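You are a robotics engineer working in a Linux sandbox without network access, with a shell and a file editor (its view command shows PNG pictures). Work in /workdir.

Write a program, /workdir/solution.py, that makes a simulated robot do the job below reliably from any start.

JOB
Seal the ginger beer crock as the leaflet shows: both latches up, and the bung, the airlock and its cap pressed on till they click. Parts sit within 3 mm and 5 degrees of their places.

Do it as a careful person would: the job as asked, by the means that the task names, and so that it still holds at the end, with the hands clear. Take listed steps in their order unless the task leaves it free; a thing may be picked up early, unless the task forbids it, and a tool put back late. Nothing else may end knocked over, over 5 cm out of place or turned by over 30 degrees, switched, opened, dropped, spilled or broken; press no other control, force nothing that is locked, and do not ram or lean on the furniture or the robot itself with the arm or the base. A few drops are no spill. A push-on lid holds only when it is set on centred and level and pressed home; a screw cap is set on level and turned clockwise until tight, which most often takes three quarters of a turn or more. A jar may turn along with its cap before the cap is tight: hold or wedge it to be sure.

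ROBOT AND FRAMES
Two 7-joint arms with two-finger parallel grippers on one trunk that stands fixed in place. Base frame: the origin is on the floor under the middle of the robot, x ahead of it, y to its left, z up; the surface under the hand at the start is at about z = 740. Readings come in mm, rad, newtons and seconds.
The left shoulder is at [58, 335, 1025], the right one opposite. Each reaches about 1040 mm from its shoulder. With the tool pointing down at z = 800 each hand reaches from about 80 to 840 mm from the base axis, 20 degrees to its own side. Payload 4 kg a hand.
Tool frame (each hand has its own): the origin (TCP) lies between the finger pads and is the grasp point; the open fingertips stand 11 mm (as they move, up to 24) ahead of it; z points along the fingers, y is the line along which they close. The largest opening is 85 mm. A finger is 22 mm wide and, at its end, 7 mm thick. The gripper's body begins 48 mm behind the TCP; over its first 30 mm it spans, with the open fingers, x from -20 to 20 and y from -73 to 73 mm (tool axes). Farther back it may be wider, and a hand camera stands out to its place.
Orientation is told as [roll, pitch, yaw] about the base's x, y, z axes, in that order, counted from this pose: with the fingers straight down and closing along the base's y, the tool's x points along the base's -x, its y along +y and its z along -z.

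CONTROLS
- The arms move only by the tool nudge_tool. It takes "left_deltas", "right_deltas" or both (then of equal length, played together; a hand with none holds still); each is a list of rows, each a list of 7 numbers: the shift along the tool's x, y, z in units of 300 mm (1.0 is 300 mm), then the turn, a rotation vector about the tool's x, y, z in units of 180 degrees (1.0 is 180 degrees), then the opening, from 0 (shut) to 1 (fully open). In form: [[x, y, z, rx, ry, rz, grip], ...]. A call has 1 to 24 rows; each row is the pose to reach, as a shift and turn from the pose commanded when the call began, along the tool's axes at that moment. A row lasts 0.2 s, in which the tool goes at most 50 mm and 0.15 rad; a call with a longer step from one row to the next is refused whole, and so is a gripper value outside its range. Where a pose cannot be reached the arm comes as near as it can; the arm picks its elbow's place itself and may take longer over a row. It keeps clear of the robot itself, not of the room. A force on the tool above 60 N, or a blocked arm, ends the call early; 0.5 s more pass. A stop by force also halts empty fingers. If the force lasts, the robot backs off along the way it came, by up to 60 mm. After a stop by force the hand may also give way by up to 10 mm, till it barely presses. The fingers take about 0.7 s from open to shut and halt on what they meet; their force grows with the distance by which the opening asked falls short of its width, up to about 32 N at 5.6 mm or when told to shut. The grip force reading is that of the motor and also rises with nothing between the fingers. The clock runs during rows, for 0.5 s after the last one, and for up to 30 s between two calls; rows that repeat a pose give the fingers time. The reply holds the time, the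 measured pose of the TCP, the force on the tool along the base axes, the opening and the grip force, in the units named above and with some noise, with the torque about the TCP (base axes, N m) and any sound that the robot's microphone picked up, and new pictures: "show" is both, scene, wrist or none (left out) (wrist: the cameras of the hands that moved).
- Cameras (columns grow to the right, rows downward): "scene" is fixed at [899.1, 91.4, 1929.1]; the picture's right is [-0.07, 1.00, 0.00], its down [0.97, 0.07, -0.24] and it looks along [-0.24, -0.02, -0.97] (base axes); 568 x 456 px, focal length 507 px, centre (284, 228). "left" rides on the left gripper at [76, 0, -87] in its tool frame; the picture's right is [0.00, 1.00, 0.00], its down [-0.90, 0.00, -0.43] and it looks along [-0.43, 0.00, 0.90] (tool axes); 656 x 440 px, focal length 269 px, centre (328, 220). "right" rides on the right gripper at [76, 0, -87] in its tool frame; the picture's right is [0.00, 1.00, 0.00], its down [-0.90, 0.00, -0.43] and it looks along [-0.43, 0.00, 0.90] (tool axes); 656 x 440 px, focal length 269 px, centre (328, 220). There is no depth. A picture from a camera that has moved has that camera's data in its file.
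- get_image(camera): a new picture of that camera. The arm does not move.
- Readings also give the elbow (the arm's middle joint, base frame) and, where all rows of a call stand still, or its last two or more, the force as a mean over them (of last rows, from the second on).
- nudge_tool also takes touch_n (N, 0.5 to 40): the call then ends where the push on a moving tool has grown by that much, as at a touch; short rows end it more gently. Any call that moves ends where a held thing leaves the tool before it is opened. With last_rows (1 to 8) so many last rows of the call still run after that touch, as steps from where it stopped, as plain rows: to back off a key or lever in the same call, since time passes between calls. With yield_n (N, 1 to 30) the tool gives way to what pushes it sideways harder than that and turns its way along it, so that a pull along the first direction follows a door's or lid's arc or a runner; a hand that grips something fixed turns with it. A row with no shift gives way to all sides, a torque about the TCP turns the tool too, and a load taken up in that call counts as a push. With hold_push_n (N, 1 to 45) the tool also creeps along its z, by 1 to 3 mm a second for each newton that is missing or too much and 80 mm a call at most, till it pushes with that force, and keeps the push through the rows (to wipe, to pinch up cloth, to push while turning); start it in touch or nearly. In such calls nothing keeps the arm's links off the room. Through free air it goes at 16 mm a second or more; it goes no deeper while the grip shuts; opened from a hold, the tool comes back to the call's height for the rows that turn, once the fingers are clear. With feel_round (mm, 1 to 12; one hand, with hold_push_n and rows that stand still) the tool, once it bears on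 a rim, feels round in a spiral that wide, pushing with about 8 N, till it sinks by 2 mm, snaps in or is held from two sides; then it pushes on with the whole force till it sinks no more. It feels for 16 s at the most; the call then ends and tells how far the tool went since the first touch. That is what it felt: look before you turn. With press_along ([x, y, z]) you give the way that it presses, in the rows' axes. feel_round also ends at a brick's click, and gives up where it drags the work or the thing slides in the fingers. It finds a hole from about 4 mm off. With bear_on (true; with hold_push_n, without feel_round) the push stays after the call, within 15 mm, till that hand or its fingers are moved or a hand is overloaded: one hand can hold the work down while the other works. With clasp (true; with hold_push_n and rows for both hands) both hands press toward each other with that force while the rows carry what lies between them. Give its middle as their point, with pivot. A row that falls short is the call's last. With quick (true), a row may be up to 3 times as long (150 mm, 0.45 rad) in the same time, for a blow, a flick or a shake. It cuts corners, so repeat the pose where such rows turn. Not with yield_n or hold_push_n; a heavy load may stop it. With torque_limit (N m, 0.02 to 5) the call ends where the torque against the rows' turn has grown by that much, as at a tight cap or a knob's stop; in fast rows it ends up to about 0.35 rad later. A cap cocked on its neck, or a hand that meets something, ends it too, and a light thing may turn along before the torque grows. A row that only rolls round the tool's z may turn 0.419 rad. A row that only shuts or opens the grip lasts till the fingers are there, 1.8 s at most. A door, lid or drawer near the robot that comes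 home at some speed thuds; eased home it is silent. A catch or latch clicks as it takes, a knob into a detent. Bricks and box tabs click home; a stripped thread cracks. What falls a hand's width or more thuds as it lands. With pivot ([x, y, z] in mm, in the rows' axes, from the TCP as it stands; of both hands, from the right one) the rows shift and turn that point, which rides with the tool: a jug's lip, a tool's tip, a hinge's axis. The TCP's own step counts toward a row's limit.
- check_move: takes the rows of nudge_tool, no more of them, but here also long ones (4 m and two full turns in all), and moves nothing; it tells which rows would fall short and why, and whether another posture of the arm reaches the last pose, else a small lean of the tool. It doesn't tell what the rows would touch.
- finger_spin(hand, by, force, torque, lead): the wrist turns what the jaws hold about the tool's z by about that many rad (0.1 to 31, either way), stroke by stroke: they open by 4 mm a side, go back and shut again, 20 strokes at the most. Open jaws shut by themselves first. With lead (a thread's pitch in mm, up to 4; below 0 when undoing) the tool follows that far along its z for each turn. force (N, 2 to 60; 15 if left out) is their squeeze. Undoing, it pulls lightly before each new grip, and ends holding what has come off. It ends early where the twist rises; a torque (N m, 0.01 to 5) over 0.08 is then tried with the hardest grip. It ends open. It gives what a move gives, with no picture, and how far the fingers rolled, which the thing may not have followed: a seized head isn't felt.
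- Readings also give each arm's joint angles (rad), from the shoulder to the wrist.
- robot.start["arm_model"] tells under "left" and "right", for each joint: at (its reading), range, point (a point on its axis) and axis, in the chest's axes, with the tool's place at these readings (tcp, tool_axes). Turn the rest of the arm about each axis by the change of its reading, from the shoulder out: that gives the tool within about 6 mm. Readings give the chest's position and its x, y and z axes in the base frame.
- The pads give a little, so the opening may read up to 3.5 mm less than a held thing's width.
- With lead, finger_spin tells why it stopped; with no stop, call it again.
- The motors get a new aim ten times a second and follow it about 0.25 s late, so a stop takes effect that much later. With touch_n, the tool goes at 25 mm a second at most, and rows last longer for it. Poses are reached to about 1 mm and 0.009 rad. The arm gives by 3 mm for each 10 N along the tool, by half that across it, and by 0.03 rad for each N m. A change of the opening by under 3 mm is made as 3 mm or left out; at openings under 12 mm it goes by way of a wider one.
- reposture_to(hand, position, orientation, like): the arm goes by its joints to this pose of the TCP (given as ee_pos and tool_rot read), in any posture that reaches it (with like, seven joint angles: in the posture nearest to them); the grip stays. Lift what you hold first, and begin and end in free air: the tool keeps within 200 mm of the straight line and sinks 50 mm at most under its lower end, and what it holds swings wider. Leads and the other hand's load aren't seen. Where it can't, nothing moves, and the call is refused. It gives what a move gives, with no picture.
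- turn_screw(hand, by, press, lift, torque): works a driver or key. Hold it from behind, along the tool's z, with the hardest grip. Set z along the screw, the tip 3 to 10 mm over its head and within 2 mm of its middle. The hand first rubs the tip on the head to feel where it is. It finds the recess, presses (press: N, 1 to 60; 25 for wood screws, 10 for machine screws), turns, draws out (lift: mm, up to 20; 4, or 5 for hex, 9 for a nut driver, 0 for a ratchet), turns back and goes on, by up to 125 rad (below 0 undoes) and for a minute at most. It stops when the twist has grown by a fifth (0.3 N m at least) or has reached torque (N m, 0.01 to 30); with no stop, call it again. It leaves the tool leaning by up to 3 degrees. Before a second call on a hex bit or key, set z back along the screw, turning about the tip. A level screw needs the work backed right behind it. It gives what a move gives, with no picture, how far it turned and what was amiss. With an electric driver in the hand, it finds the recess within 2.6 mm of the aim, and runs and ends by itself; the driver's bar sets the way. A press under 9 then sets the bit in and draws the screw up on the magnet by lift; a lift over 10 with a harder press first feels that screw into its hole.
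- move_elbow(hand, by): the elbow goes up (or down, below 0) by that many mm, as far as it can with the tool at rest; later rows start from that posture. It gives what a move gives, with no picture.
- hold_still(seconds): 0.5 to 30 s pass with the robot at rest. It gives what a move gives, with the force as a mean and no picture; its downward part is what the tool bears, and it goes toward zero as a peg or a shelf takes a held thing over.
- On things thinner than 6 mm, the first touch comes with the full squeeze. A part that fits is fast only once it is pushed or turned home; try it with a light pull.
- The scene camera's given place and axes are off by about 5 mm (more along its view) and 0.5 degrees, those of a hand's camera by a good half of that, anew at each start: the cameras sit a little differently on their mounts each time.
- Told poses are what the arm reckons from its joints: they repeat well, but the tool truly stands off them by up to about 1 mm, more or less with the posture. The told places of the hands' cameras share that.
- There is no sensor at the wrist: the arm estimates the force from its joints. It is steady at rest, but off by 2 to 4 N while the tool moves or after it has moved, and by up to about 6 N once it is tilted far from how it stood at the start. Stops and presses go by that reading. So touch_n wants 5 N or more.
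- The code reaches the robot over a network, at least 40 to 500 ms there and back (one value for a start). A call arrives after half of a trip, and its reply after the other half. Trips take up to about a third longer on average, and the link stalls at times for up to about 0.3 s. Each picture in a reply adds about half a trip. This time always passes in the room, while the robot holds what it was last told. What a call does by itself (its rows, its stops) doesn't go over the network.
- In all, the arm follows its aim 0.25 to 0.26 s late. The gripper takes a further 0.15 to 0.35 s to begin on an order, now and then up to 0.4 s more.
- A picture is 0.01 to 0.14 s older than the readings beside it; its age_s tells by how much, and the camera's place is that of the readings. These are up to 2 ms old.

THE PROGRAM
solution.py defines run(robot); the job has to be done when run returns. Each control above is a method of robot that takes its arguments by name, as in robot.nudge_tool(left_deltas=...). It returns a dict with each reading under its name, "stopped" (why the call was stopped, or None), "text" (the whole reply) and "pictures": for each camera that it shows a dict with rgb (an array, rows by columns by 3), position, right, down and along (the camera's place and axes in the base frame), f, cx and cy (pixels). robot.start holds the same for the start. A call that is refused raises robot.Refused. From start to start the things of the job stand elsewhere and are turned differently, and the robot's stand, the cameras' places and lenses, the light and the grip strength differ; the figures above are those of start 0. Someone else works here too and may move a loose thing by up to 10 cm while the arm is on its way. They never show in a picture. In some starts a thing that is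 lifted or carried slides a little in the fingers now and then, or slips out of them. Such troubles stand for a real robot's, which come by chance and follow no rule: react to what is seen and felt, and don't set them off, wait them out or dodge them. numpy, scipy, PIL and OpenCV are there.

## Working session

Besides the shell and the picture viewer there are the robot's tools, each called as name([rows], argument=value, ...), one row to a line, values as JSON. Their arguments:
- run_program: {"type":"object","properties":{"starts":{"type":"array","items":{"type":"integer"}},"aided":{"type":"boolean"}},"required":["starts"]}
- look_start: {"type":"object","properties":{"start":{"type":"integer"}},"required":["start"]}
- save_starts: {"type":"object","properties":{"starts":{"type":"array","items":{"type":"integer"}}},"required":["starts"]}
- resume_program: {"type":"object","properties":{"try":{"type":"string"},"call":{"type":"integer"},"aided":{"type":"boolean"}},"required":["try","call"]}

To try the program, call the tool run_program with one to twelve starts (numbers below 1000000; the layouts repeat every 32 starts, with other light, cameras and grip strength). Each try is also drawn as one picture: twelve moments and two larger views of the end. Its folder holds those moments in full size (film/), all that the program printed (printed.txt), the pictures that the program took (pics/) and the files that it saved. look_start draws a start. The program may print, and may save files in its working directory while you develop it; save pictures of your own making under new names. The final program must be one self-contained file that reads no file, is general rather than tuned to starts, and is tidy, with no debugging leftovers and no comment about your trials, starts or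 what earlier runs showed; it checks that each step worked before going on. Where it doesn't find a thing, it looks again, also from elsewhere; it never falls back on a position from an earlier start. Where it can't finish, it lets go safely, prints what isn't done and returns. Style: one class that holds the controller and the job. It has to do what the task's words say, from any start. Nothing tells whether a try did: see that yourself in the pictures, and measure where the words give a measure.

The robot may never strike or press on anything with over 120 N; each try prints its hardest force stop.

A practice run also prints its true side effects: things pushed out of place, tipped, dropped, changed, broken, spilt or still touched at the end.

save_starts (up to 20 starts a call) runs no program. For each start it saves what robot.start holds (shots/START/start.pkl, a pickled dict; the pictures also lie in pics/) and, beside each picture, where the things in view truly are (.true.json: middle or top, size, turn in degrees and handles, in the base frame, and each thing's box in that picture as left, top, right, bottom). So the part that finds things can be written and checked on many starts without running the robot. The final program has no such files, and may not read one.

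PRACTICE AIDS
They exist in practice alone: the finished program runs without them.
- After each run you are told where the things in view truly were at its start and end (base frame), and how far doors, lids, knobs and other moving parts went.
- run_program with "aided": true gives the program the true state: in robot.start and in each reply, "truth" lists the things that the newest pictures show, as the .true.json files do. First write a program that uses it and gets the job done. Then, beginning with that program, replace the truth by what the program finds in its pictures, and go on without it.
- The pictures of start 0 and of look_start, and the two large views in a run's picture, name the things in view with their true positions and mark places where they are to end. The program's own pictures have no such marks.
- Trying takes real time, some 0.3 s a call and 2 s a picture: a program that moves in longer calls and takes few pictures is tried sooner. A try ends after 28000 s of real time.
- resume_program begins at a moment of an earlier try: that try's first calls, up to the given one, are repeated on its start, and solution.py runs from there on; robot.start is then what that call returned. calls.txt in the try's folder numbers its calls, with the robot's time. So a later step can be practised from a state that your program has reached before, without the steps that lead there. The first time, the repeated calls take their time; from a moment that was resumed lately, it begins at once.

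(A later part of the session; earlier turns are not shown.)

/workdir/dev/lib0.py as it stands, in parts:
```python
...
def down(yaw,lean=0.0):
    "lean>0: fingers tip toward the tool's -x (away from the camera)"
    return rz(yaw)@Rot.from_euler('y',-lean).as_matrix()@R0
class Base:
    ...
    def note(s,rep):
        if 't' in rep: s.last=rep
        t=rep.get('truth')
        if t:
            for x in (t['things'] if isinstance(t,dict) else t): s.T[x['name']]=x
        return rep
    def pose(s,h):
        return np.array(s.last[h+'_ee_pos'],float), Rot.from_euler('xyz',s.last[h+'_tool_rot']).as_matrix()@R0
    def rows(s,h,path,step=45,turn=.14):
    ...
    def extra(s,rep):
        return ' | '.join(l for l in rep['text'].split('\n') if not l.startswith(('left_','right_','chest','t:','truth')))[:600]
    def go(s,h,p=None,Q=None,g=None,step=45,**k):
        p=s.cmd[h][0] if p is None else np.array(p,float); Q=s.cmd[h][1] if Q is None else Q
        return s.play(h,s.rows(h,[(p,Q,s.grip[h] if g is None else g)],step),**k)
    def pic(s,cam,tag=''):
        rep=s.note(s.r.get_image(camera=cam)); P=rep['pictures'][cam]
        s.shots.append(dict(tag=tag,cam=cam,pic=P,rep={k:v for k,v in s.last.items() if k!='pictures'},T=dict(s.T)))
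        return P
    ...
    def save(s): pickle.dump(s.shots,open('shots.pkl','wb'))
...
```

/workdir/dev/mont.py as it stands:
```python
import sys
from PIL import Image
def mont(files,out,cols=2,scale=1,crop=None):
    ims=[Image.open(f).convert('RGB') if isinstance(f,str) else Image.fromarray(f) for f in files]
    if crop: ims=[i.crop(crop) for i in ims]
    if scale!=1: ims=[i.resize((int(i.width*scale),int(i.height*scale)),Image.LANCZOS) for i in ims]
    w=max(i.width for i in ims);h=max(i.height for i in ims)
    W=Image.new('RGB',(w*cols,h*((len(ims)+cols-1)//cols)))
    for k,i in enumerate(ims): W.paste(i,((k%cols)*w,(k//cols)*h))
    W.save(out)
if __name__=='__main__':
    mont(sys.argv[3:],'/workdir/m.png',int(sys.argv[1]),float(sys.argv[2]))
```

View /workdir/m.png

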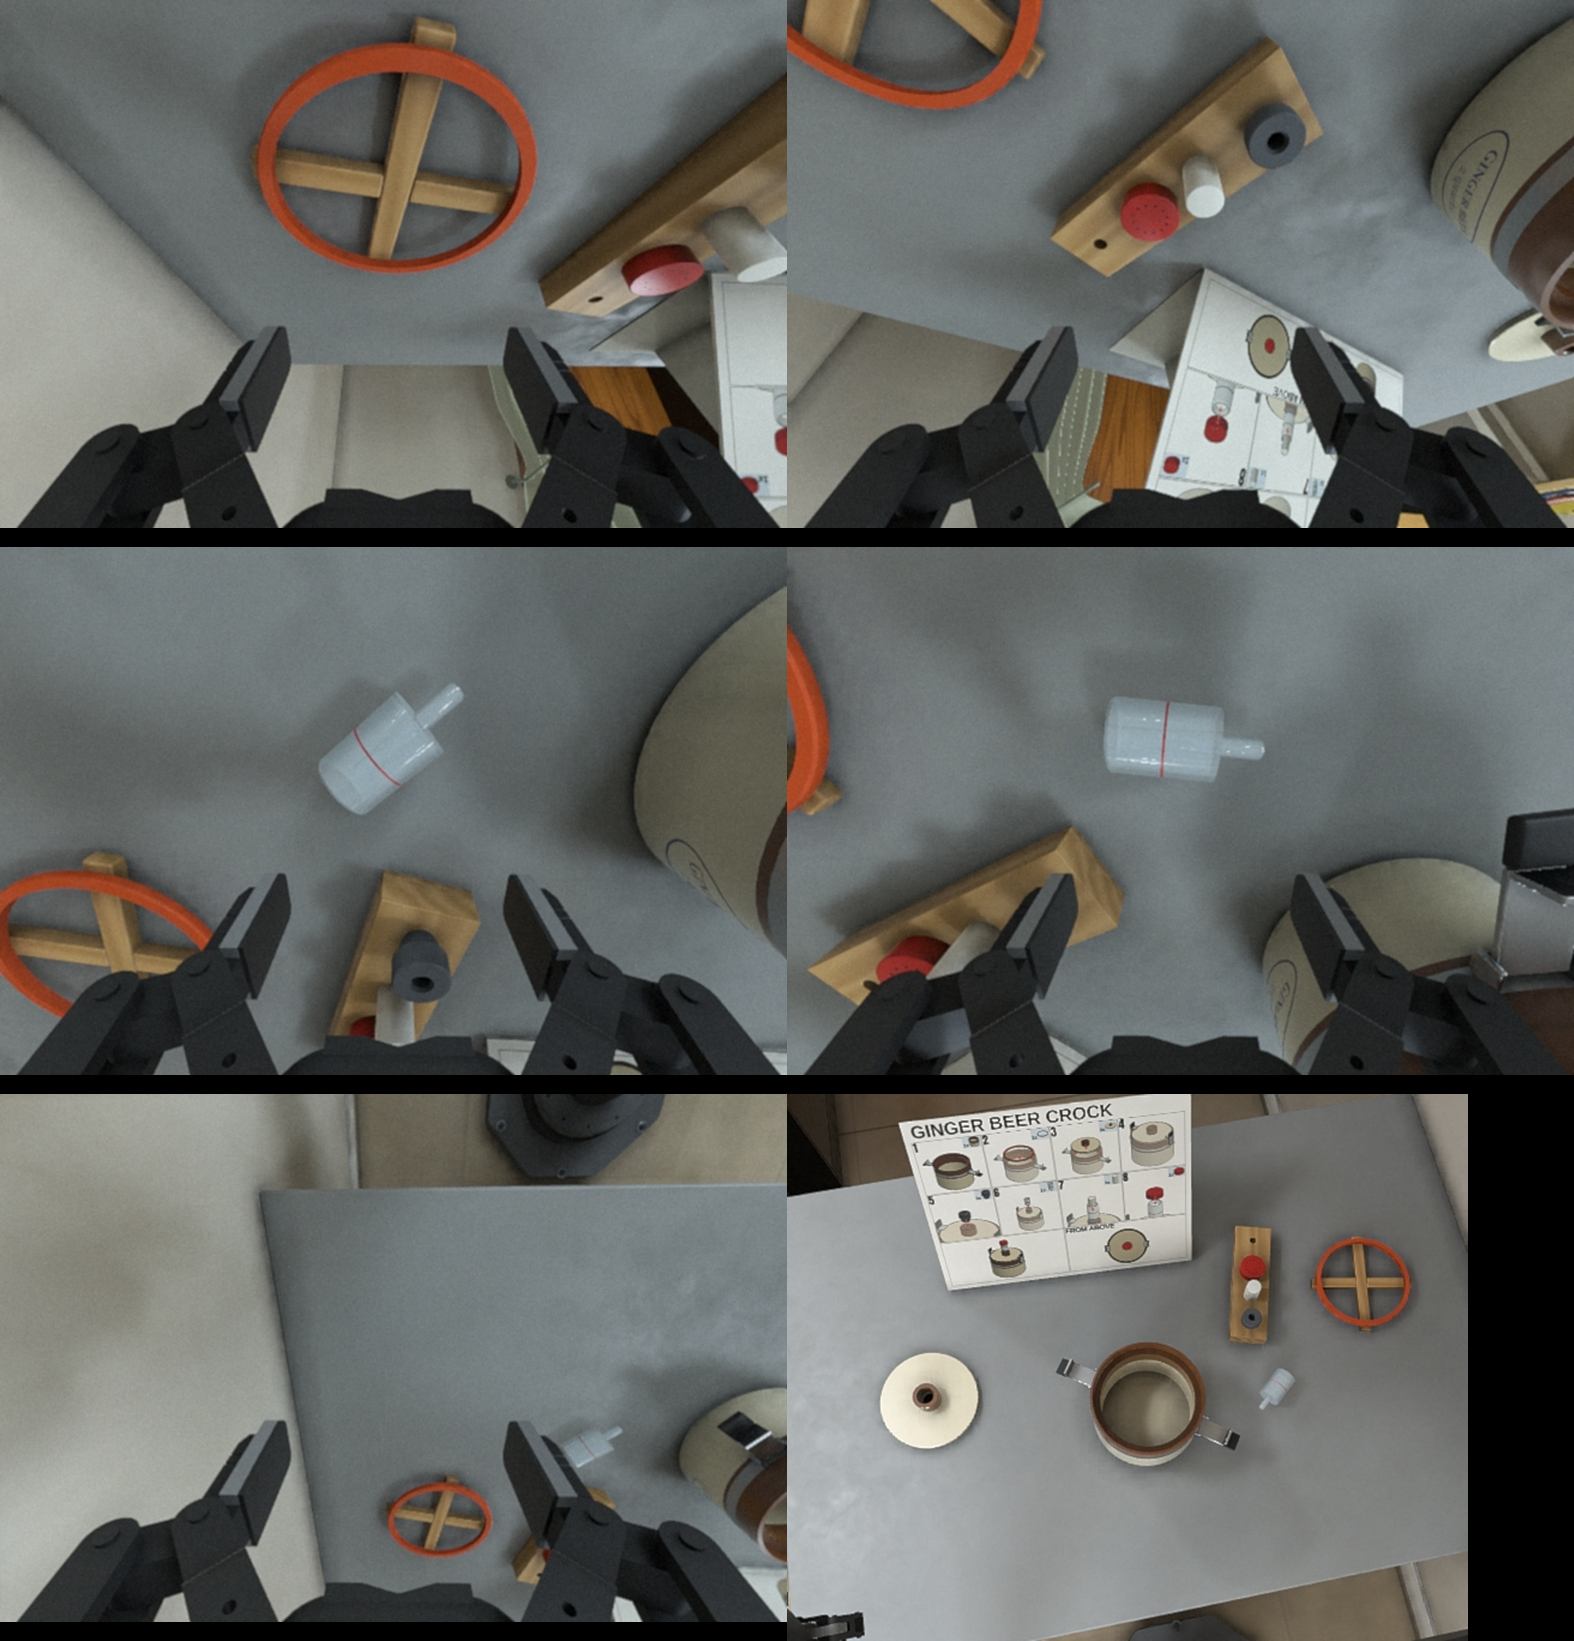

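```bash
cd /workdir; cat > dev/rect.py <<'E'
import pickle,numpy as np,cv2,sys
sys.path.insert(0,'/workdir/dev')
from mont import mont
def proj(P,X):
    d=np.asarray(X,float)-np.array(P['position']); z=d@np.array(P['along'])
    return np.stack([P['cx']+P['f']*(d@np.array(P['right']))/z,P['cy']+P['f']*(d@np.array(P['down']))/z],-1)
def rect(P,z,x0,x1,y0,y1,s):
    xs=np.arange(x1,x0,-s);ys=np.arange(y1,y0,-s)
    G=np.stack([*np.meshgrid(xs,ys,indexing='ij'),np.full((len(xs),len(ys)),z)],-1)
    uv=proj(P,G).astype(np.float32)-.5
    return cv2.remap(np.asarray(P['rgb'],np.uint8),uv[...,0],uv[...,1],cv2.INTER_CUBIC)
if __name__=='__main__':
    ims=[]
    for i in range(32):
        d=pickle.load(open(f'shots/{i}/start.pkl','rb'))
        im=rect(d['pictures']['scene'],740,-100,1300,-900,900,6).copy()
        for y in(-500,0,500): cv2.line(im,((900-y)//6,0),((900-y)//6,400),(0,255,0),1)
        for x in(0,1000): cv2.line(im,(0,(1300-x)//6),(400,(1300-x)//6),(0,255,0),1)
        cv2.putText(im,str(i),(3,20),0,.7,(255,255,0),2)
        ims.append(im)
        print(i,d['left_ee_pos'],d['left_tool_rot'],d['right_ee_pos'],d['right_tool_rot'],d['left_elbow'],d['right_elbow'])
    mont(ims,'m.png',6)
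E
python3 dev/rect.py | sed 's/\.[0-9]\([],]\)/\1/g'
```

```text
0 [493, 229, 1032] [0, -0.001, 0.002] [426, -171, 1079] [0, 0, 0.002] [268, 448, 1370] [176, -359, 1428]
1 [412, 202, 1101] [0, 0, 0] [484, -247, 1052] [0, -0.002, -0.002] [206, 440, 1403] [230, -432, 1395]
2 [497, 218, 1038] [0, 0, 0] [440, -131, 1104] [0, 0, -0.002] [228, 368, 1409] [193, -325, 1424]
3 [409, 209, 1087] [0.002, 0, 0.002] [429, -164, 1065] [0, 0, 0.005] [133, 351, 1439] [191, -363, 1423]
4 [513, 178, 1016] [-0.002, 0, 0.002] [406, -215, 1091] [0.002, -0.002, 0] [275, 375, 1383] [166, -418, 1422]
5 [468, 276, 1040] [0, -0.002, 0.005] [416, -194, 1080] [0, 0, 0.002] [264, 517, 1342] [172, -387, 1426]
6 [411, 206, 1109] [0, 0, 0.002] [437, -142, 1077] [0, 0, -0.002] [173, 411, 1422] [195, -340, 1423]
7 [537, 77, 1043] [0.002, 0.002, 0.002] [444, -442, 1068] [-0.002, -0.003, 0.002] [294, 274, 1369] [176, -285, 1427]
8 [443, 118, 1053] [-0.002, 0, -0.002] [429, -333, 1112] [0, -0.001, 0] [222, 336, 1413] [181, -523, 1378]
9 [397, 228, 1105] [0.002, 0, -0.002] [373, -43, 1044] [0, 0, -0.002] [162, 436, 1419] [162, -263, 1428]
10 [436, 143, 1080] [0, 0, 0] [461, -287, 1095] [0, -0.002, -0.001] [178, 318, 1428] [201, -464, 1397]
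11 [453, 74, 1067] [0, 0, 0] [440, -318, 1048] [0, 0, -0.002] [215, 277, 1411] [210, -532, 1361]
12 [492, 229, 1035] [0, 0, 0] [473, -268, 1034] [0, 0, -0.002] [216, 362, 1414] [233, -468, 1383]
13 [423, 179, 1086] [0, 0, 0.004] [520, -156, 1018] [0.002, 0.002, 0] [152, 331, 1435] [278, -348, 1384]
14 [452, 82, 1059] [0, -0.001, -0.002] [455, -296, 1029] [-0.005, -0.002, -0.005] [214, 284, 1413] [214, -493, 1381]
15 [542, 36, 1106] [0, 0, 0] [426, -337, 1101] [0, 0, -0.002] [290, 214, 1358] [192, -541, 1363]
16 [435, 147, 1118] [0, 0, 0] [458, -292, 1083] [0, 0, 0] [175, 322, 1430] [218, -494, 1377]
17 [452, 82, 1042] [0.002, -0.002, -0.002] [486, -242, 1019] [0, -0.002, -0.002] [216, 282, 1412] [240, -429, 1391]
18 [440, 131, 1090] [0, 0, 0] [463, -284, 1019] [0, 0, -0.002] [190, 321, 1425] [228, -486, 1377]
19 [441, 129, 1104] [0, 0, 0] [410, -208, 1080] [0.002, -0.002, 0] [189, 317, 1425] [162, -398, 1427]
20 [426, 173, 1084] [0, 0, 0] [424, -178, 1087] [0.004, -0.003, -0.002] [173, 357, 1428] [183, -379, 1423]
21 [499, 212, 1058] [0, 0.002, -0.002] [436, -145, 1054] [0, -0.002, -0.002] [238, 384, 1402] [198, -342, 1422]
22 [539, 67, 1124] [0, 0, 0.001] [451, -435, 1036] [0, -0.004, -0.002] [290, 248, 1367] [216, -235, 1403]
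23 [430, 161, 1084] [0, 0, 0] [427, -167, 1114] [0.002, 0.002, 0.002] [172, 338, 1430] [167, -344, 1432]
24 [448, 102, 1081] [0.002, 0, 0.002] [457, -294, 1094] [0, -0.002, -0.002] [204, 298, 1418] [199, -475, 1393]
25 [435, 147, 1107] [0, 0, 0] [276, -601, 1107] [0, 0, 0] [176, 324, 1428] [76, -360, 1444]
26 [506, 197, 1049] [0.002, 0, 0.001] [464, -281, 1039] [0, 0, 0] [238, 356, 1405] [222, -479, 1384]
27 [449, 98, 1107] [-0.002, 0, 0] [416, -349, 1080] [0, 0, -0.002] [204, 296, 1419] [176, -550, 1364]
28 [538, 73, 1036] [0, 0, 0] [448, -306, 1099] [0, 0, -0.002] [304, 282, 1364] [189, -484, 1395]
29 [443, 119, 1054] [0, 0, -0.002] [257, -614, 1055] [0, 0.002, 0] [220, 334, 1413] [77, -369, 1442]
30 [436, 143, 1108] [0, 0, 0] [434, -149, 1111] [0, 0, 0] [181, 326, 1428] [179, -332, 1428]
31 [451, 89, 1041] [0, 0, 0] [405, -217, 1085] [0, -0.002, -0.002] [221, 295, 1411] [165, -419, 1422]
```

View /workdir/m.png

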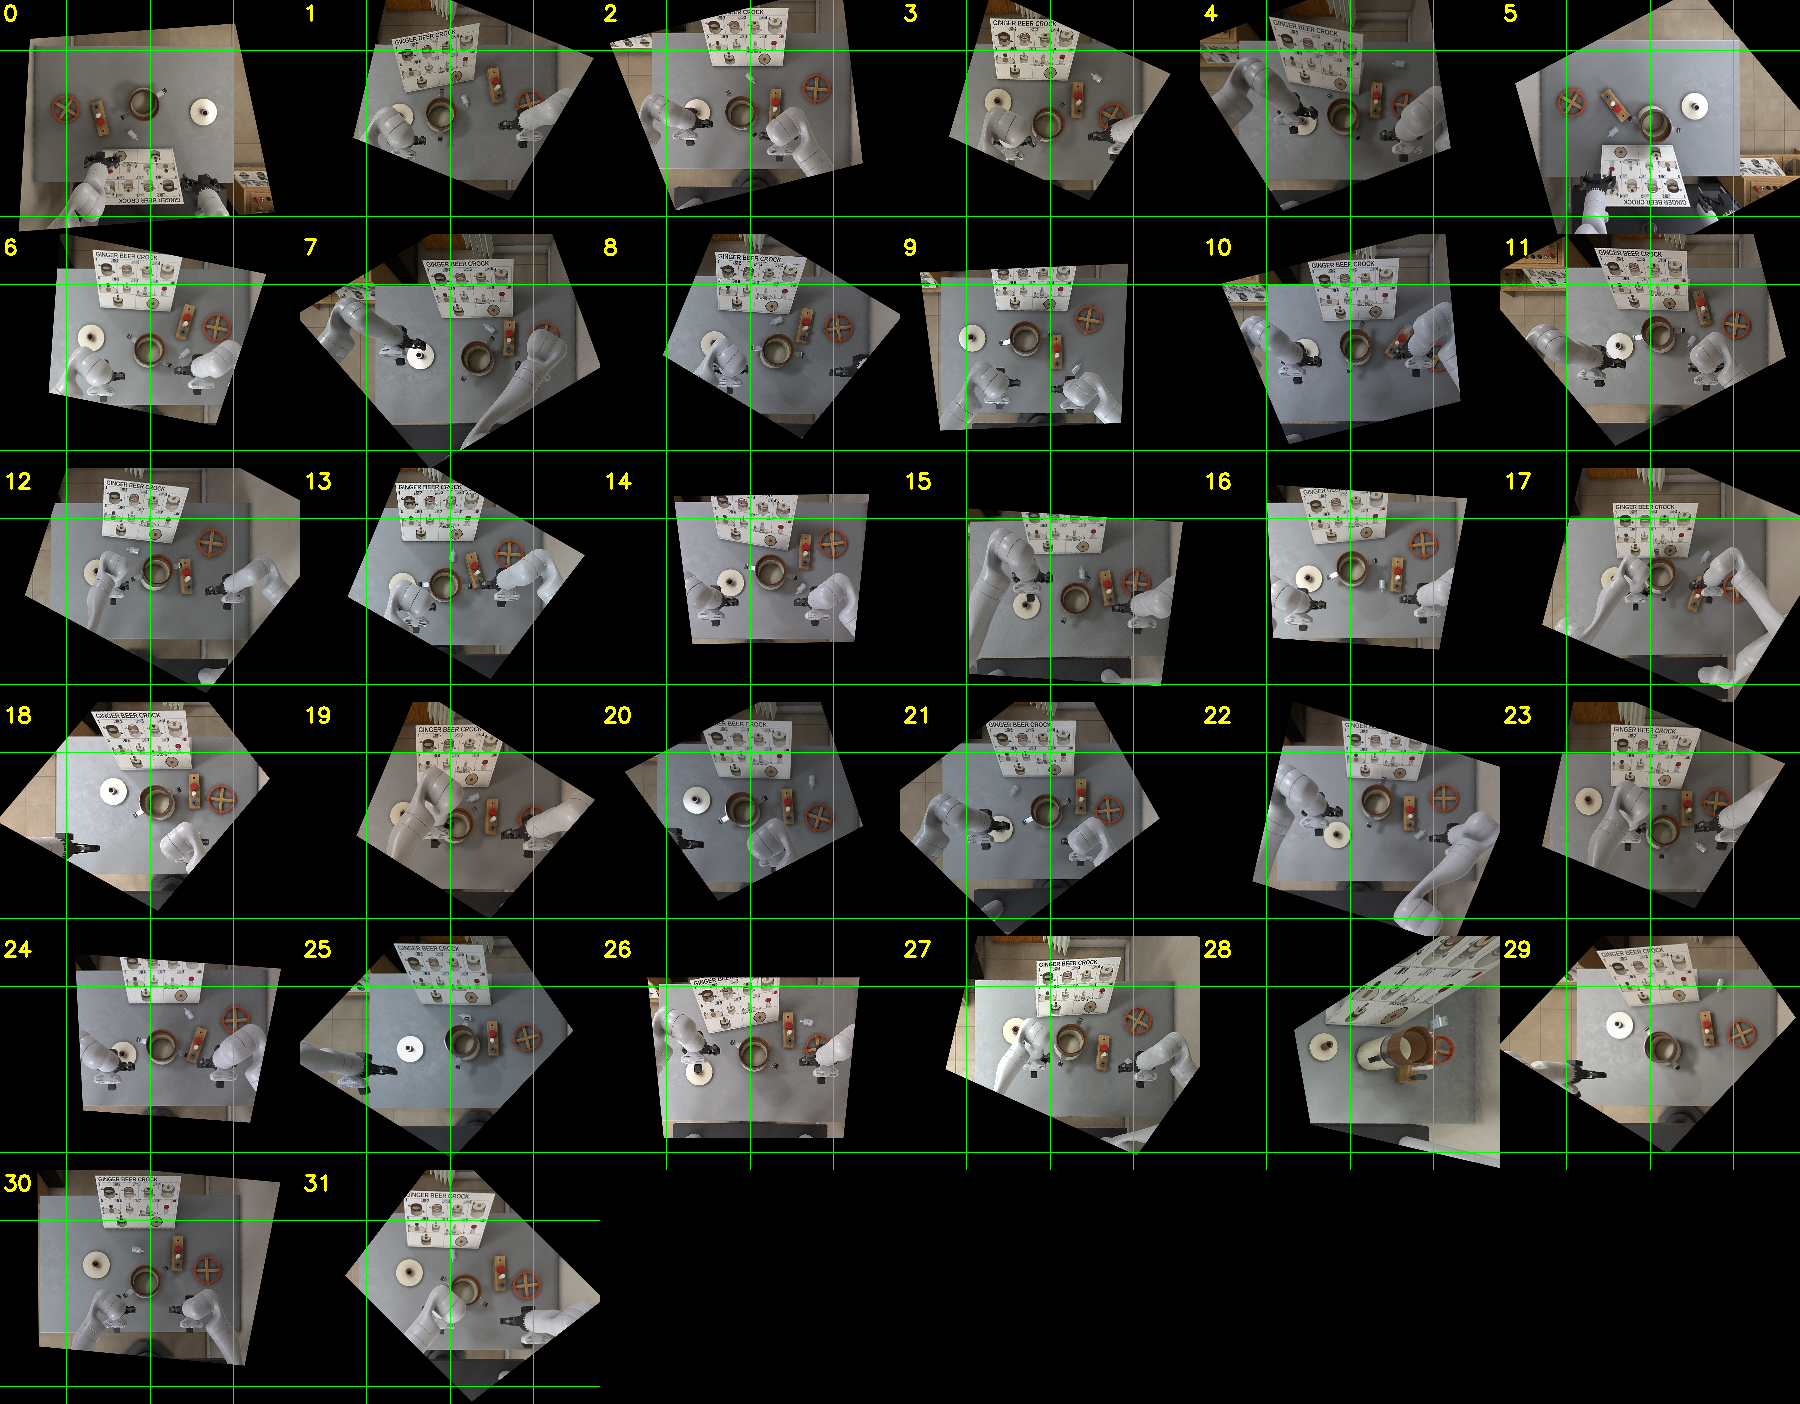

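```bash
cd /workdir; cat > dev/kin.py <<'E'
import numpy as np
from scipy.spatial.transform import Rotation as Rot
def axrot(a,t):
    K=np.array([[0,-a[2],a[1]],[a[2],0,-a[0]],[-a[1],a[0],0]]); return np.eye(3)+np.sin(t)*K+(1-np.cos(t))*K@K
class Arm:
    def __init__(s,start,h):
        m=start['arm_model'][h]; A=np.array(start['chest axes']).T; c=np.array(start['chest position'])
        s.at=np.array(m['at']); s.rng=np.array(m['range']); s.pt=np.array(m['point'])@A.T+c; s.ax=np.array(m['axis'])@A.T
        s.ax/=np.linalg.norm(s.ax,axis=1)[:,None]
        s.tcp=A@np.array(m['tcp'])+c; s.Q=Rot.from_matrix(A@np.array(m['tool_axes']).T).as_matrix()
    def fk(s,q):
        R=np.eye(3);t=np.zeros(3);P=[];A=[]
        for i in range(7):
            p=R@s.pt[i]+t;a=R@s.ax[i];P.append(p);A.append(a)
            M=axrot(a,q[i]-s.at[i]);R=M@R;t=M@(t-p)+p
        return R@s.tcp+t,R@s.Q,np.array(P),np.array(A)
    def jac(s,q):
        p,Q,P,A=s.fk(q); return p,Q,np.vstack([np.cross(A,p-P).T/1000,A.T]),P
    def ik(s,q,p,Q,n=20):
        q=np.array(q,float)
        for _ in range(n):
            p0,Q0,J,P=s.jac(q); e=np.r_[(p-p0)/1000,Rot.from_matrix(Q@Q0.T).as_rotvec()]
            if np.abs(e).max()<1e-5: break
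            q+=J.T@np.linalg.solve(J@J.T+1e-5*np.eye(6),e)
        return q
E
cat > t3.py <<'E'
import sys,pickle;sys.path.insert(0,'dev')
from kin import *
np.set_printoptions(precision=3,suppress=True,linewidth=150)
d=pickle.load(open('shots/6/start.pkl','rb'))
R0=np.diag([-1.,1,-1])
for h,ps in(('left',[[350,450,1050],[350,450,1000],[719,353,1000],[719,353,851]]),('right',[[350,-450,1050]])):
    a=Arm(d,h);q=np.array(d[h+'_joint angles']);p=np.array(d[h+'_ee_pos']);print(q,a.fk(q)[0],p)
    print(a.fk(np.zeros(7))[2],a.fk(np.zeros(7))[3],a.fk(np.zeros(7))[:2])
    for t in ps:
        for u in np.linspace(0,1,30): q=a.ik(q,p+(np.array(t)-p)*u,R0)
        p=np.array(t);print(t,q,a.fk(q)[2][3])
E
python3 t3.py
```

```text
[-0.555  0.353 -1.262  1.477  0.337  1.555  2.447] [ 411.079  206.543 1109.081] [ 411.6  206.5 1109. ]
[[  59.866  330.088  896.4  ]
 [  59.916  335.473 1024.8  ]
 [  59.819  341.869 1235.168]
 [  59.899  335.482 1445.575]
 [  59.946  329.159 1653.938]
 [  59.9    328.987 1759.89 ]
 [  59.87   328.771 1927.39 ]] [[ 0.  0. -1.]
 [ 0.  1.  0.]
 [-0.  0.  1.]
 [ 0.  1.  0.]
 [ 0. -0.  1.]
 [ 0.  1.  0.]
 [-0. -0.  1.]] (array([  59.846,  328.717, 2069.39 ]), array([[-1., -0., -0.],
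       [ 0., -1., -0.],
       [-0., -0.,  1.]]))
[350, 450, 1050] [-1.612  0.352 -1.574  1.793  0.359  1.363  3.103] [  42.45   468.333 1422.077]
[350, 450, 1000] [-1.522  0.392 -1.476  1.916  0.417  1.217  3.043] [  56.359  485.2   1416.155]
[719, 353, 1000] [-0.18   1.065 -0.906  0.412  0.786  1.802  2.992] [ 418.164  403.19  1233.25 ]
[719, 353, 851] [-0.304  1.156 -0.9    0.813  0.809  1.434  2.834] [ 423.144  452.131 1198.892]
[-0.026  0.339 -0.693  1.429  0.215  1.45   2.477] [ 437.382 -142.312 1077.105] [ 437.1 -142.8 1077.1]
[[  59.734 -329.912  896.4  ]
 [  59.772 -335.313 1024.8  ]
 [  59.679 -341.71  1235.178]
 [  59.729 -335.379 1445.557]
 [  59.728 -328.964 1654.01 ]
 [  59.737 -328.763 1759.973]
 [  59.766 -328.649 1927.373]] [[ 0.  0.  1.]
 [ 0.  1.  0.]
 [ 0.  0. -1.]
 [ 0.  1.  0.]
 [ 0.  0. -1.]
 [ 0.  1.  0.]
 [ 0. -0. -1.]] (array([  59.709, -328.705, 2069.473]), array([[-1., -0., -0.],
       [ 0., -1.,  0.],
       [-0.,  0.,  1.]]))
[350, -450, 1050] [-0.761  0.041 -0.378  1.809  0.016  1.294  3.52 ] [  66.536 -344.528 1445.297]
```

```bash
cd /workdir; cat > dev/kin2.py <<'E'
def axrot(a,t):
    K=np.array([[0,-a[2],a[1]],[a[2],0,-a[0]],[-a[1],a[0],0]]); return np.eye(3)+np.sin(t)*K+(1-np.cos(t))*K@K
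def bz(a):
    c,s,o=np.cos(a),np.sin(a),np.zeros_like(a); return np.stack([c,-s,o,s,c,o,o,o,o+1],-1).reshape(*a.shape,3,3)
def by(a):
    c,s,o=np.cos(a),np.sin(a),np.zeros_like(a); return np.stack([c,o,s,o,o+1,o,-s,o,c],-1).reshape(*a.shape,3,3)
class Arm:
    def __init__(s,start,h):
        m=start['arm_model'][h]; A=np.array(start['chest axes']).T; c=np.array(start['chest position'])
        s.at=np.array(m['at']); s.rng=np.array(m['range']); s.pt=np.array(m['point'])@A.T+c; s.ax=np.array(m['axis'])@A.T
        s.ax/=np.linalg.norm(s.ax,axis=1)[:,None]
        s.tcp=A@np.array(m['tcp'])+c; s.Q=Rot.from_matrix(A@np.array(m['tool_axes']).T).as_matrix()
        p,s.Q0,P,A=s.fk(np.zeros(7)); s.sg=np.sign(A[:,1]+A[:,2]); s.S=np.r_[P[0,:2],P[1,2]]
        s.L=[P[3,2]-P[1,2],P[5,2]-P[3,2],p[2]-P[5,2]]; s.side=np.sign(s.S[1])
    def fk(s,q):
        R=np.eye(3);t=np.zeros(3);P=[];A=[]
        for i in range(7):
            p=R@s.pt[i]+t;a=R@s.ax[i];P.append(p);A.append(a)
            M=axrot(a,q[i]-s.at[i]);R=M@R;t=M@(t-p)+p
        return R@s.tcp+t,R@s.Q,np.array(P),np.array(A)
    def ik(s,q,p,Q,n=20):
        q=np.array(q,float)
        for _ in range(n):
            p0,Q0,P,A=s.fk(q); J=np.vstack([np.cross(A,p0-P).T/1000,A.T]); e=np.r_[(p-p0)/1000,Rot.from_matrix(Q@Q0.T).as_rotvec()]
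            if np.abs(e).max()<1e-5: break
            q+=J.T@np.linalg.solve(J@J.T+1e-5*np.eye(6),e)
        return q
    def all(s,p,Q):
        a,b,c=s.L; W=p-c*Q[:,2]; D=W-s.S; d=np.linalg.norm(D)
        if d>a+b-4: return np.zeros((0,7)),np.zeros((0,3))
        n=D/d; u=np.array([0,0,1.])-n*n[2]; u/=np.linalg.norm(u); v=np.cross(n,u)
        k=(a*a-b*b+d*d)/(2*d); psi=np.radians(np.arange(-100,101,4.))
        E=s.S+k*n+np.sqrt(a*a-k*k)*(np.cos(psi)[:,None]*u+np.sin(psi)[:,None]*v)
        U=(E-s.S)/a; a1=np.arctan2(U[:,1],U[:,0]); a2=np.arccos(U[:,2]); R=bz(a1)@by(a2)
        V=np.einsum('nji,nj->ni',R,(W-E)/b); a3=np.arctan2(V[:,1],V[:,0]); a4=np.arccos(V[:,2]); R=R@bz(a3)@by(a4)
        M=R.transpose(0,2,1)@Q@s.Q0.T; out=[]
        for f in(1,-1):
            out.append(np.stack([a1,a2,a3,a4,np.arctan2(f*M[:,1,2],f*M[:,0,2]),f*np.arccos(M[:,2,2].clip(-1,1)),np.arctan2(f*M[:,2,1],-f*M[:,2,0])],1)*s.sg)
        return np.vstack(out),np.vstack([E,E])
    def best(s,p,Q,near):
        q,E=s.all(np.array(p,float),Q)
        if not len(q): return None
        m=np.minimum(q-s.rng[:,0],s.rng[:,1]-q)
        cost=(np.maximum(0,.5-m)**2).sum(1)*30+np.maximum(0,E[:,1]*s.side-350)*.05+np.maximum(0,1400-E[:,2])*.003+.1*((q-near)**2).sum(1)+100*(m.min(1)<.08)+np.maximum(0,.4-abs(q[:,5]))*5
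        i=cost.argmin()
        return s.ik(q[i],np.array(p,float),Q) if cost[i]<100 else None
class B2(Base):
    def __init__(s,robot):
        Base.__init__(s,robot); s.arm={h:Arm(robot.start,h) for h in('left','right')}
    def q(s,h): return np.array(s.last[h+'_joint angles'])
    def jump(s,h,p,Q):
        q=s.arm[h].best(p,Q,s.q(h))
        if q is None: print('no ik',p); return False
        t=s.last['t']; q0=s.q(h)
        try: rep=s.note(s.r.reposture_to(hand=h,position=[float(x) for x in p],orientation=[float(x) for x in Rot.from_matrix(Q@R0).as_euler('xyz')],like=[float(x) for x in q]))
        except s.r.Refused as e: print('refused',e); return False
        s.cmd[h]=(np.array(p,float),Q)
        print('jump',h,'dt %.1f'%(rep['t']-t),'dqmax %.2f'%abs(q-q0).max(),'qerr',np.round(s.q(h)-q,2),'perr',np.round(s.pose(h)[0]-p,1),'E',rep[h+'_elbow'],s.extra(rep)[:200])
        return True
    def line(s,h,p,Q=None,**k):
        p0,Q0=s.cmd[h]; Q=Q0 if Q is None else Q; q=s.q(h); q0=q.copy()
        for pp,QQ,_ in s.rows(h,[(np.array(p,float),Q,0)],10,.05): q=s.arm[h].ik(q,pp,QQ)
        rep=s.go(h,p,Q,**k); print('line',h,'dq',np.round(s.q(h)-q0,2),'vs minnorm',np.round(s.q(h)-q,2)); return rep
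E
cat > dev/e2.py <<'E'
def run(robot):
    s=B2(robot); np.set_printoptions(suppress=True,linewidth=200)
    try:
        s.jump('left',[330,300,1080],down(1.2)); s.jump('right',[330,-300,1080],down(-1.2)); s.pic('scene')
        s.pic('left'); s.pic('right')
        def view(h,tgt,dist,yaw,lean,tag,up=.25):
            Q=down(yaw,lean)
            al=Q@np.array([-.43,0,.9]); cam=np.array(tgt)-al*dist-Q@np.array([-.9,0,-.43])*(-dist*up)
            p=cam-Q@np.array([76,0,-87.])
            cur=s.cmd[h][0]
            if cur[2]<950: s.line(h,[cur[0],cur[1],960])
            if s.jump(h,[p[0],p[1],max(p[2],960)],Q):
                if p[2]<960: s.line(h,p)
                s.pic(h,tag)
        C=s.c('stoneware crock')
        for yaw in(.3,1.9,3.1,4.5): view('left',C+[0,0,55],190,yaw,.0,'crock',.2)
        for yaw in(.3,1.9,3.5): view('left',s.c('crock lid'),190,yaw,.1,'lid',.1)
        s.line('left',s.cmd['left'][0]+[0,0,100]);s.jump('left',[330,300,1080],down(1.2))
        for yaw in(0,-1.6,-3.1): view('right',C+[0,0,55],190,yaw,.1,'crock',.2)
        L=min([s.T['left crock latch'],s.T['right crock latch']],key=lambda t:t['centre'][1]); print(L)
        view('right',np.array(L['centre'])+[0,0,5],150,0,.9,'latch',.45)
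        view('right',np.array(L['centre'])+[0,0,5],130,0,.5,'latch',.3)
        view('right',s.c('airlock float'),150,-.9,.75,'block',.3)
        view('right',s.c('airlock float'),150,-.9,.2,'block',.1)
        view('right',s.c('airlock float'),150,-2.4,0,'block',.1)
        view('right',s.c('airlock'),130,0,0.1,'airlock',0)
        view('right',s.c('airlock'),130,-1.6,0,'airlock',0)
        view('right',s.c('sealing ring'),190,-.3,0.3,'ring',.2)
        view('right',s.c('sealing ring'),190,-1.6,0,'ring',.2)
    finally: s.save()
E
cat dev/lib0.py dev/kin2.py dev/e2.py > solution.py
```

```text
(no output)
```

run_program(starts=[20], aided=true)

```text
start 20: the program ran to its end; ended at 160 s after 63 calls; force stops 0; side effects: none; picture: runs/005_start20/film.png
truly, at the start (base frame, mm): stoneware crock middle [641.0, 22.0, 799.0], turned 118.0 degrees; sealing ring middle [617.0, -408.0, 756.0], turned -107.0 degrees; crock lid middle [711.0, 310.0, 757.0], turned -76.0 degrees; airlock float middle [654.0, -227.0, 787.0], turned -85.0 degrees; rubber bung middle [604.0, -231.0, 783.0], turned -85.0 degrees; airlock middle [820.0, -364.0, 757.0], turned -3.0 degrees; airlock cap middle [699.0, -223.0, 776.0], turned -85.0 degrees; right crock latch middle [581.0, 132.0, 821.0], turned to 100.0 degrees (shut 0.0, open 100.0); left crock latch middle [700.0, -88.0, 821.0], turned to 100.0 degrees (shut 0.0, open 100.0); wooden parts block middle [679.0, -225.0, 754.0], turned -85.0 degrees
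truly, at the end (base frame, mm): stoneware crock middle [641.0, 22.0, 799.0], turned 118.0 degrees; sealing ring middle [617.0, -408.0, 756.0], turned -107.0 degrees; crock lid middle [711.0, 310.0, 757.0], turned -76.0 degrees; airlock float middle [654.0, -227.0, 787.0], turned -85.0 degrees; rubber bung middle [604.0, -231.0, 783.0], turned -85.0 degrees; airlock middle [820.0, -364.0, 757.0], turned -3.0 degrees; airlock cap middle [699.0, -223.0, 776.0], turned -85.0 degrees; wooden cross rest middle [617.0, -408.0, 746.0], turned -107.0 degrees; wooden parts block middle [679.0, -225.0, 754.0], turned -85.0 degrees; left crock latch middle [700.0, -88.0, 821.0], turned to 100.0 degrees (shut 0.0, open 100.0); right crock latch middle [581.0, 132.0, 821.0], turned to 100.0 degrees (shut 0.0, open 100.0)
truly, parts that move: right crock latch turns from 0 (shut) to 100 (open) degrees: 100 at the start, 100 to 100 on the way, 100 at the end; left crock latch turns from 0 (shut) to 100 (open) degrees: 100 at the start, 100 to 100 on the way, 100 at the end
 [0.88, 0.48, 0.0], 'pivot': [684.0, -57.0, 825.0], 'now': 100.0, 'shut_open': [0.0, 100.0]}
jump right dt 6.9 dqmax 1.71 qerr [-0.01 -0.   -0.01 -0.   -0.01  0.    0.01] perr [0.1 0.6 0.8] E [268.9, -228.0, 1374.9] 
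line right dq [ 0.01  0.05  0.    0.03  0.15  0.02 -0.17] vs minnorm [-0. -0. -0. -0. -0.  0.  0.]
line right dq [ 0.   -0.05  0.01 -0.03 -0.15 -0.02  0.17] vs minnorm [-0.   -0.   -0.   -0.   -0.01 -0.    0.01]
jump right dt 4.2 dqmax 1.15 qerr [-0.01  0.   -0.01  0.    0.01  0.01 -0.  ] perr [-0.3 -0.1  0. ] E [347.9, -280.2, 1327.1] 
line right dq [ 0.02  0.06  0.06  0.1   0.07 -0.15 -0.11] vs minnorm [ 0.  0.  0.  0.  0. -0. -0.]
line right dq [-0.02 -0.06 -0.06 -0.09 -0.07  0.15  0.11] vs minnorm [-0. -0.  0.  0.  0. -0.  0.]
jump right dt 4.0 dqmax 1.05 qerr [ 0.   -0.    0.01  0.   -0.   -0.    0.01] perr [-0.  -0.1  0.2] E [298.9, -212.2, 1350.0] 
line right dq [ 0.03  0.13  0.05  0.08  0.08 -0.14 -0.19] vs minnorm [ 0. -0.  0.  0.  0. -0. -0.]
line right dq [-0.03 -0.13 -0.04 -0.08 -0.08  0.13  0.18] vs minnorm [-0.   -0.   -0.    0.01  0.   -0.01  0.  ]
jump right dt 2.8 dqmax 0.63 qerr [-0.01  0.   -0.01 -0.    0.01  0.   -0.01] perr [ 0.2 -0.4 -0.4] E [338.8, -296.0, 1338.1] 
line right dq [ 0.01  0.11  0.02  0.17  0.05 -0.27 -0.08] vs minnorm [-0.    0.   -0.   -0.01  0.    0.01 -0.01]
line right dq [-0.01 -0.11 -0.04 -0.16 -0.04  0.27  0.08] vs minnorm [-0.   -0.   -0.01  0.    0.    0.   -0.01]
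jump right dt 4.5 dqmax 1.25 qerr [-0.    0.   -0.   -0.01  0.    0.01 -0.  ] perr [ 0.2 -0.1  0.1] E [335.1, -294.8, 1340.8] 
line right dq [-0.    0.11 -0.01  0.18  0.   -0.3  -0.  ] vs minnorm [-0.    0.   -0.01 -0.    0.    0.   -0.  ]
line right dq [-0.   -0.12 -0.01 -0.17  0.    0.29 -0.  ] vs minnorm [-0.   -0.   -0.01  0.01  0.   -0.   -0.  ]
no ik [np.float64(837.0045812226836), np.float64(-364.0), 960]
no ik [np.float64(819.4130896017441), np.float64(-384.09142942113425), 960]
jump right dt 8.7 dqmax 2.51 qerr [-0.01 -0.   -0.01 -0.    0.01  0.   -0.  ] perr [0.2 0.2 0.2] E [278.0, -226.0, 1368.9] 
line right dq [-0.08  0.12 -0.14  0.13 -0.17  0.24  0.14] vs minnorm [-0. -0. -0. -0. -0. -0.  0.]
line right dq [ 0.08 -0.12  0.14 -0.13  0.17 -0.24 -0.14] vs minnorm [-0. -0. -0.  0.  0. -0.  0.]
jump right dt 4.8 dqmax 1.35 qerr [ 0.02  0.01  0.03  0.01 -0.02 -0.    0.02] perr [-0.2 -0.2 -0.3] E [353.9, -268.1, 1320.0] 
line right dq [-0.01  0.1  -0.07  0.16 -0.07  0.23  0.06] vs minnorm [-0.01 -0.01 -0.02  0.    0.01  0.01 -0.01]
```

```bash
cd /workdir; head -22 runs/005_start20/printed.txt | cut -c1-170; python3 - <<'E'
import pickle,sys;sys.path.insert(0,'dev')
from mont import mont
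S=pickle.load(open('runs/005_start20/shots.pkl','rb'))
print([(i,s['tag'],s['cam']) for i,s in enumerate(S)])
ix=[i for i,s in enumerate(S) if s['tag'] in('latch','block')][:4]
mont([S[i]['pic']['rgb'] for i in ix],'m.png',2,2.2,(130,0,530,330))
E
```

```text
jump left dt 8.2 dqmax 2.93 qerr [ 0.03 -0.02 -0.   -0.    0.02 -0.01 -0.03] perr [ 0.4 -0.1  0.6] E [54.0, 152.0, 1407.0] 
jump right dt 9.0 dqmax 3.14 qerr [ 0.01 -0.02 -0.01 -0.    0.01 -0.01 -0.02] perr [ 0.4  0.1 -0.1] E [56.0, -149.9, 1405.1] 
jump left dt 6.5 dqmax 1.91 qerr [ 0.01  0.    0.04 -0.   -0.03  0.    0.01] perr [ 0.5 -0.  -0.2] E [384.1, 157.8, 1232.1] 
line left dq [ 0.01 -0.01  0.    0.03  0.   -0.03  0.  ] vs minnorm [ 0. -0.  0.  0.  0. -0.  0.]
jump left dt 5.6 dqmax 1.54 qerr [-0.01 -0.   -0.04 -0.    0.03  0.   -0.01] perr [0.1 0.3 0.4] E [340.0, 163.1, 1291.1] 
line left dq [ 0.    0.   -0.    0.01  0.   -0.01  0.  ] vs minnorm [-0.    0.   -0.   -0.01 -0.    0.01  0.01]
jump left dt 4.7 dqmax 1.24 qerr [ 0.01  0.    0.03 -0.   -0.02  0.    0.01] perr [0.1 0.  0.4] E [323.0, 143.0, 1295.1] 
line left dq [ 0.    0.   -0.    0.01  0.   -0.02  0.  ] vs minnorm [-0.  0. -0. -0.  0.  0.  0.]
jump left dt 5.4 dqmax 1.52 qerr [ 0.01  0.    0.04 -0.   -0.04  0.01  0.01] perr [-0.3  0.3  0. ] E [359.1, 142.9, 1255.0] 
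line left dq [ 0.    0.   -0.    0.02  0.   -0.02  0.  ] vs minnorm [ 0.  0. -0. -0.  0.  0. -0.]
jump left dt 12.5 dqmax 3.04 qerr [ 0.    0.01  0.02 -0.01 -0.02 -0.01  0.01] perr [ 0.4 -0.3 -0.2] E [379.1, 230.1, 1281.0] 
line left dq [ 0.03  0.09 -0.03  0.19 -0.06  0.25  0.07] vs minnorm [ 0.    0.    0.01 -0.   -0.01 -0.01 -0.  ]
line left dq [-0.03 -0.09  0.05 -0.19  0.05 -0.25 -0.06] vs minnorm [ 0.    0.    0.01 -0.   -0.   -0.   -0.  ]
jump left dt 5.7 dqmax 1.70 qerr [ 0.01  0.01  0.07 -0.01 -0.06 -0.02  0.02] perr [ 0.4  0.1 -0.4] E [412.0, 238.0, 1237.0] 
line left dq [ 0.06  0.07 -0.04  0.25 -0.01  0.27  0.06] vs minnorm [-0.01 -0.   -0.02 -0.    0.02  0.   -0.01]
line left dq [-0.06 -0.07  0.04 -0.24  0.01 -0.27 -0.06] vs minnorm [ 0.    0.    0.02 -0.   -0.02 -0.    0.01]
jump left dt 13.3 dqmax 3.47 qerr [ 0.   -0.    0.01  0.   -0.01 -0.    0.  ] perr [ 0.4 -0.3  0.3] E [426.1, 339.8, 1232.0] 
line left dq [-0.02  0.03  0.    0.3  -0.   -0.32 -0.  ] vs minnorm [ 0.   -0.    0.01  0.   -0.01 -0.    0.01]
line left dq [ 0.02 -0.04  0.01 -0.24 -0.01  0.28  0.01] vs minnorm [ 0.   -0.01  0.01  0.01 -0.01 -0.01  0.  ]
jump left dt 8.7 dqmax 2.73 qerr [ 0. -0.  0. -0. -0.  0. -0.] perr [0.  0.  0.4] E [37.9, 187.9, 1420.9] 
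jump right dt 6.3 dqmax 2.14 qerr [ 0.01 -0.01  0.01  0.01 -0.01 -0.01  0.  ] perr [-0.5 -0.1  0. ] E [363.2, -147.0, 1253.1] 
line right dq [ 0.    0.    0.    0.01  0.   -0.01  0.  ] vs minnorm [ 0.   -0.    0.    0.01  0.   -0.   -0.  ]
[(0, '', 'scene'), (1, '', 'left'), (2, '', 'right'), (3, 'crock', 'left'), (4, 'crock', 'left'), (5, 'crock', 'left'), (6, 'crock', 'left'), (7, 'lid', 'left'), (8, 'lid', 'left'), (9, 'lid', 'left'), (10, 'crock', 'right'), (11, 'crock', 'right'), (12, 'latch', 'right'), (13, 'latch', 'right'), (14, 'block', 'right'), (15, 'block', 'right'), (16, 'block', 'right'), (17, 'ring', 'right'), (18, 'ring', 'right')]
```

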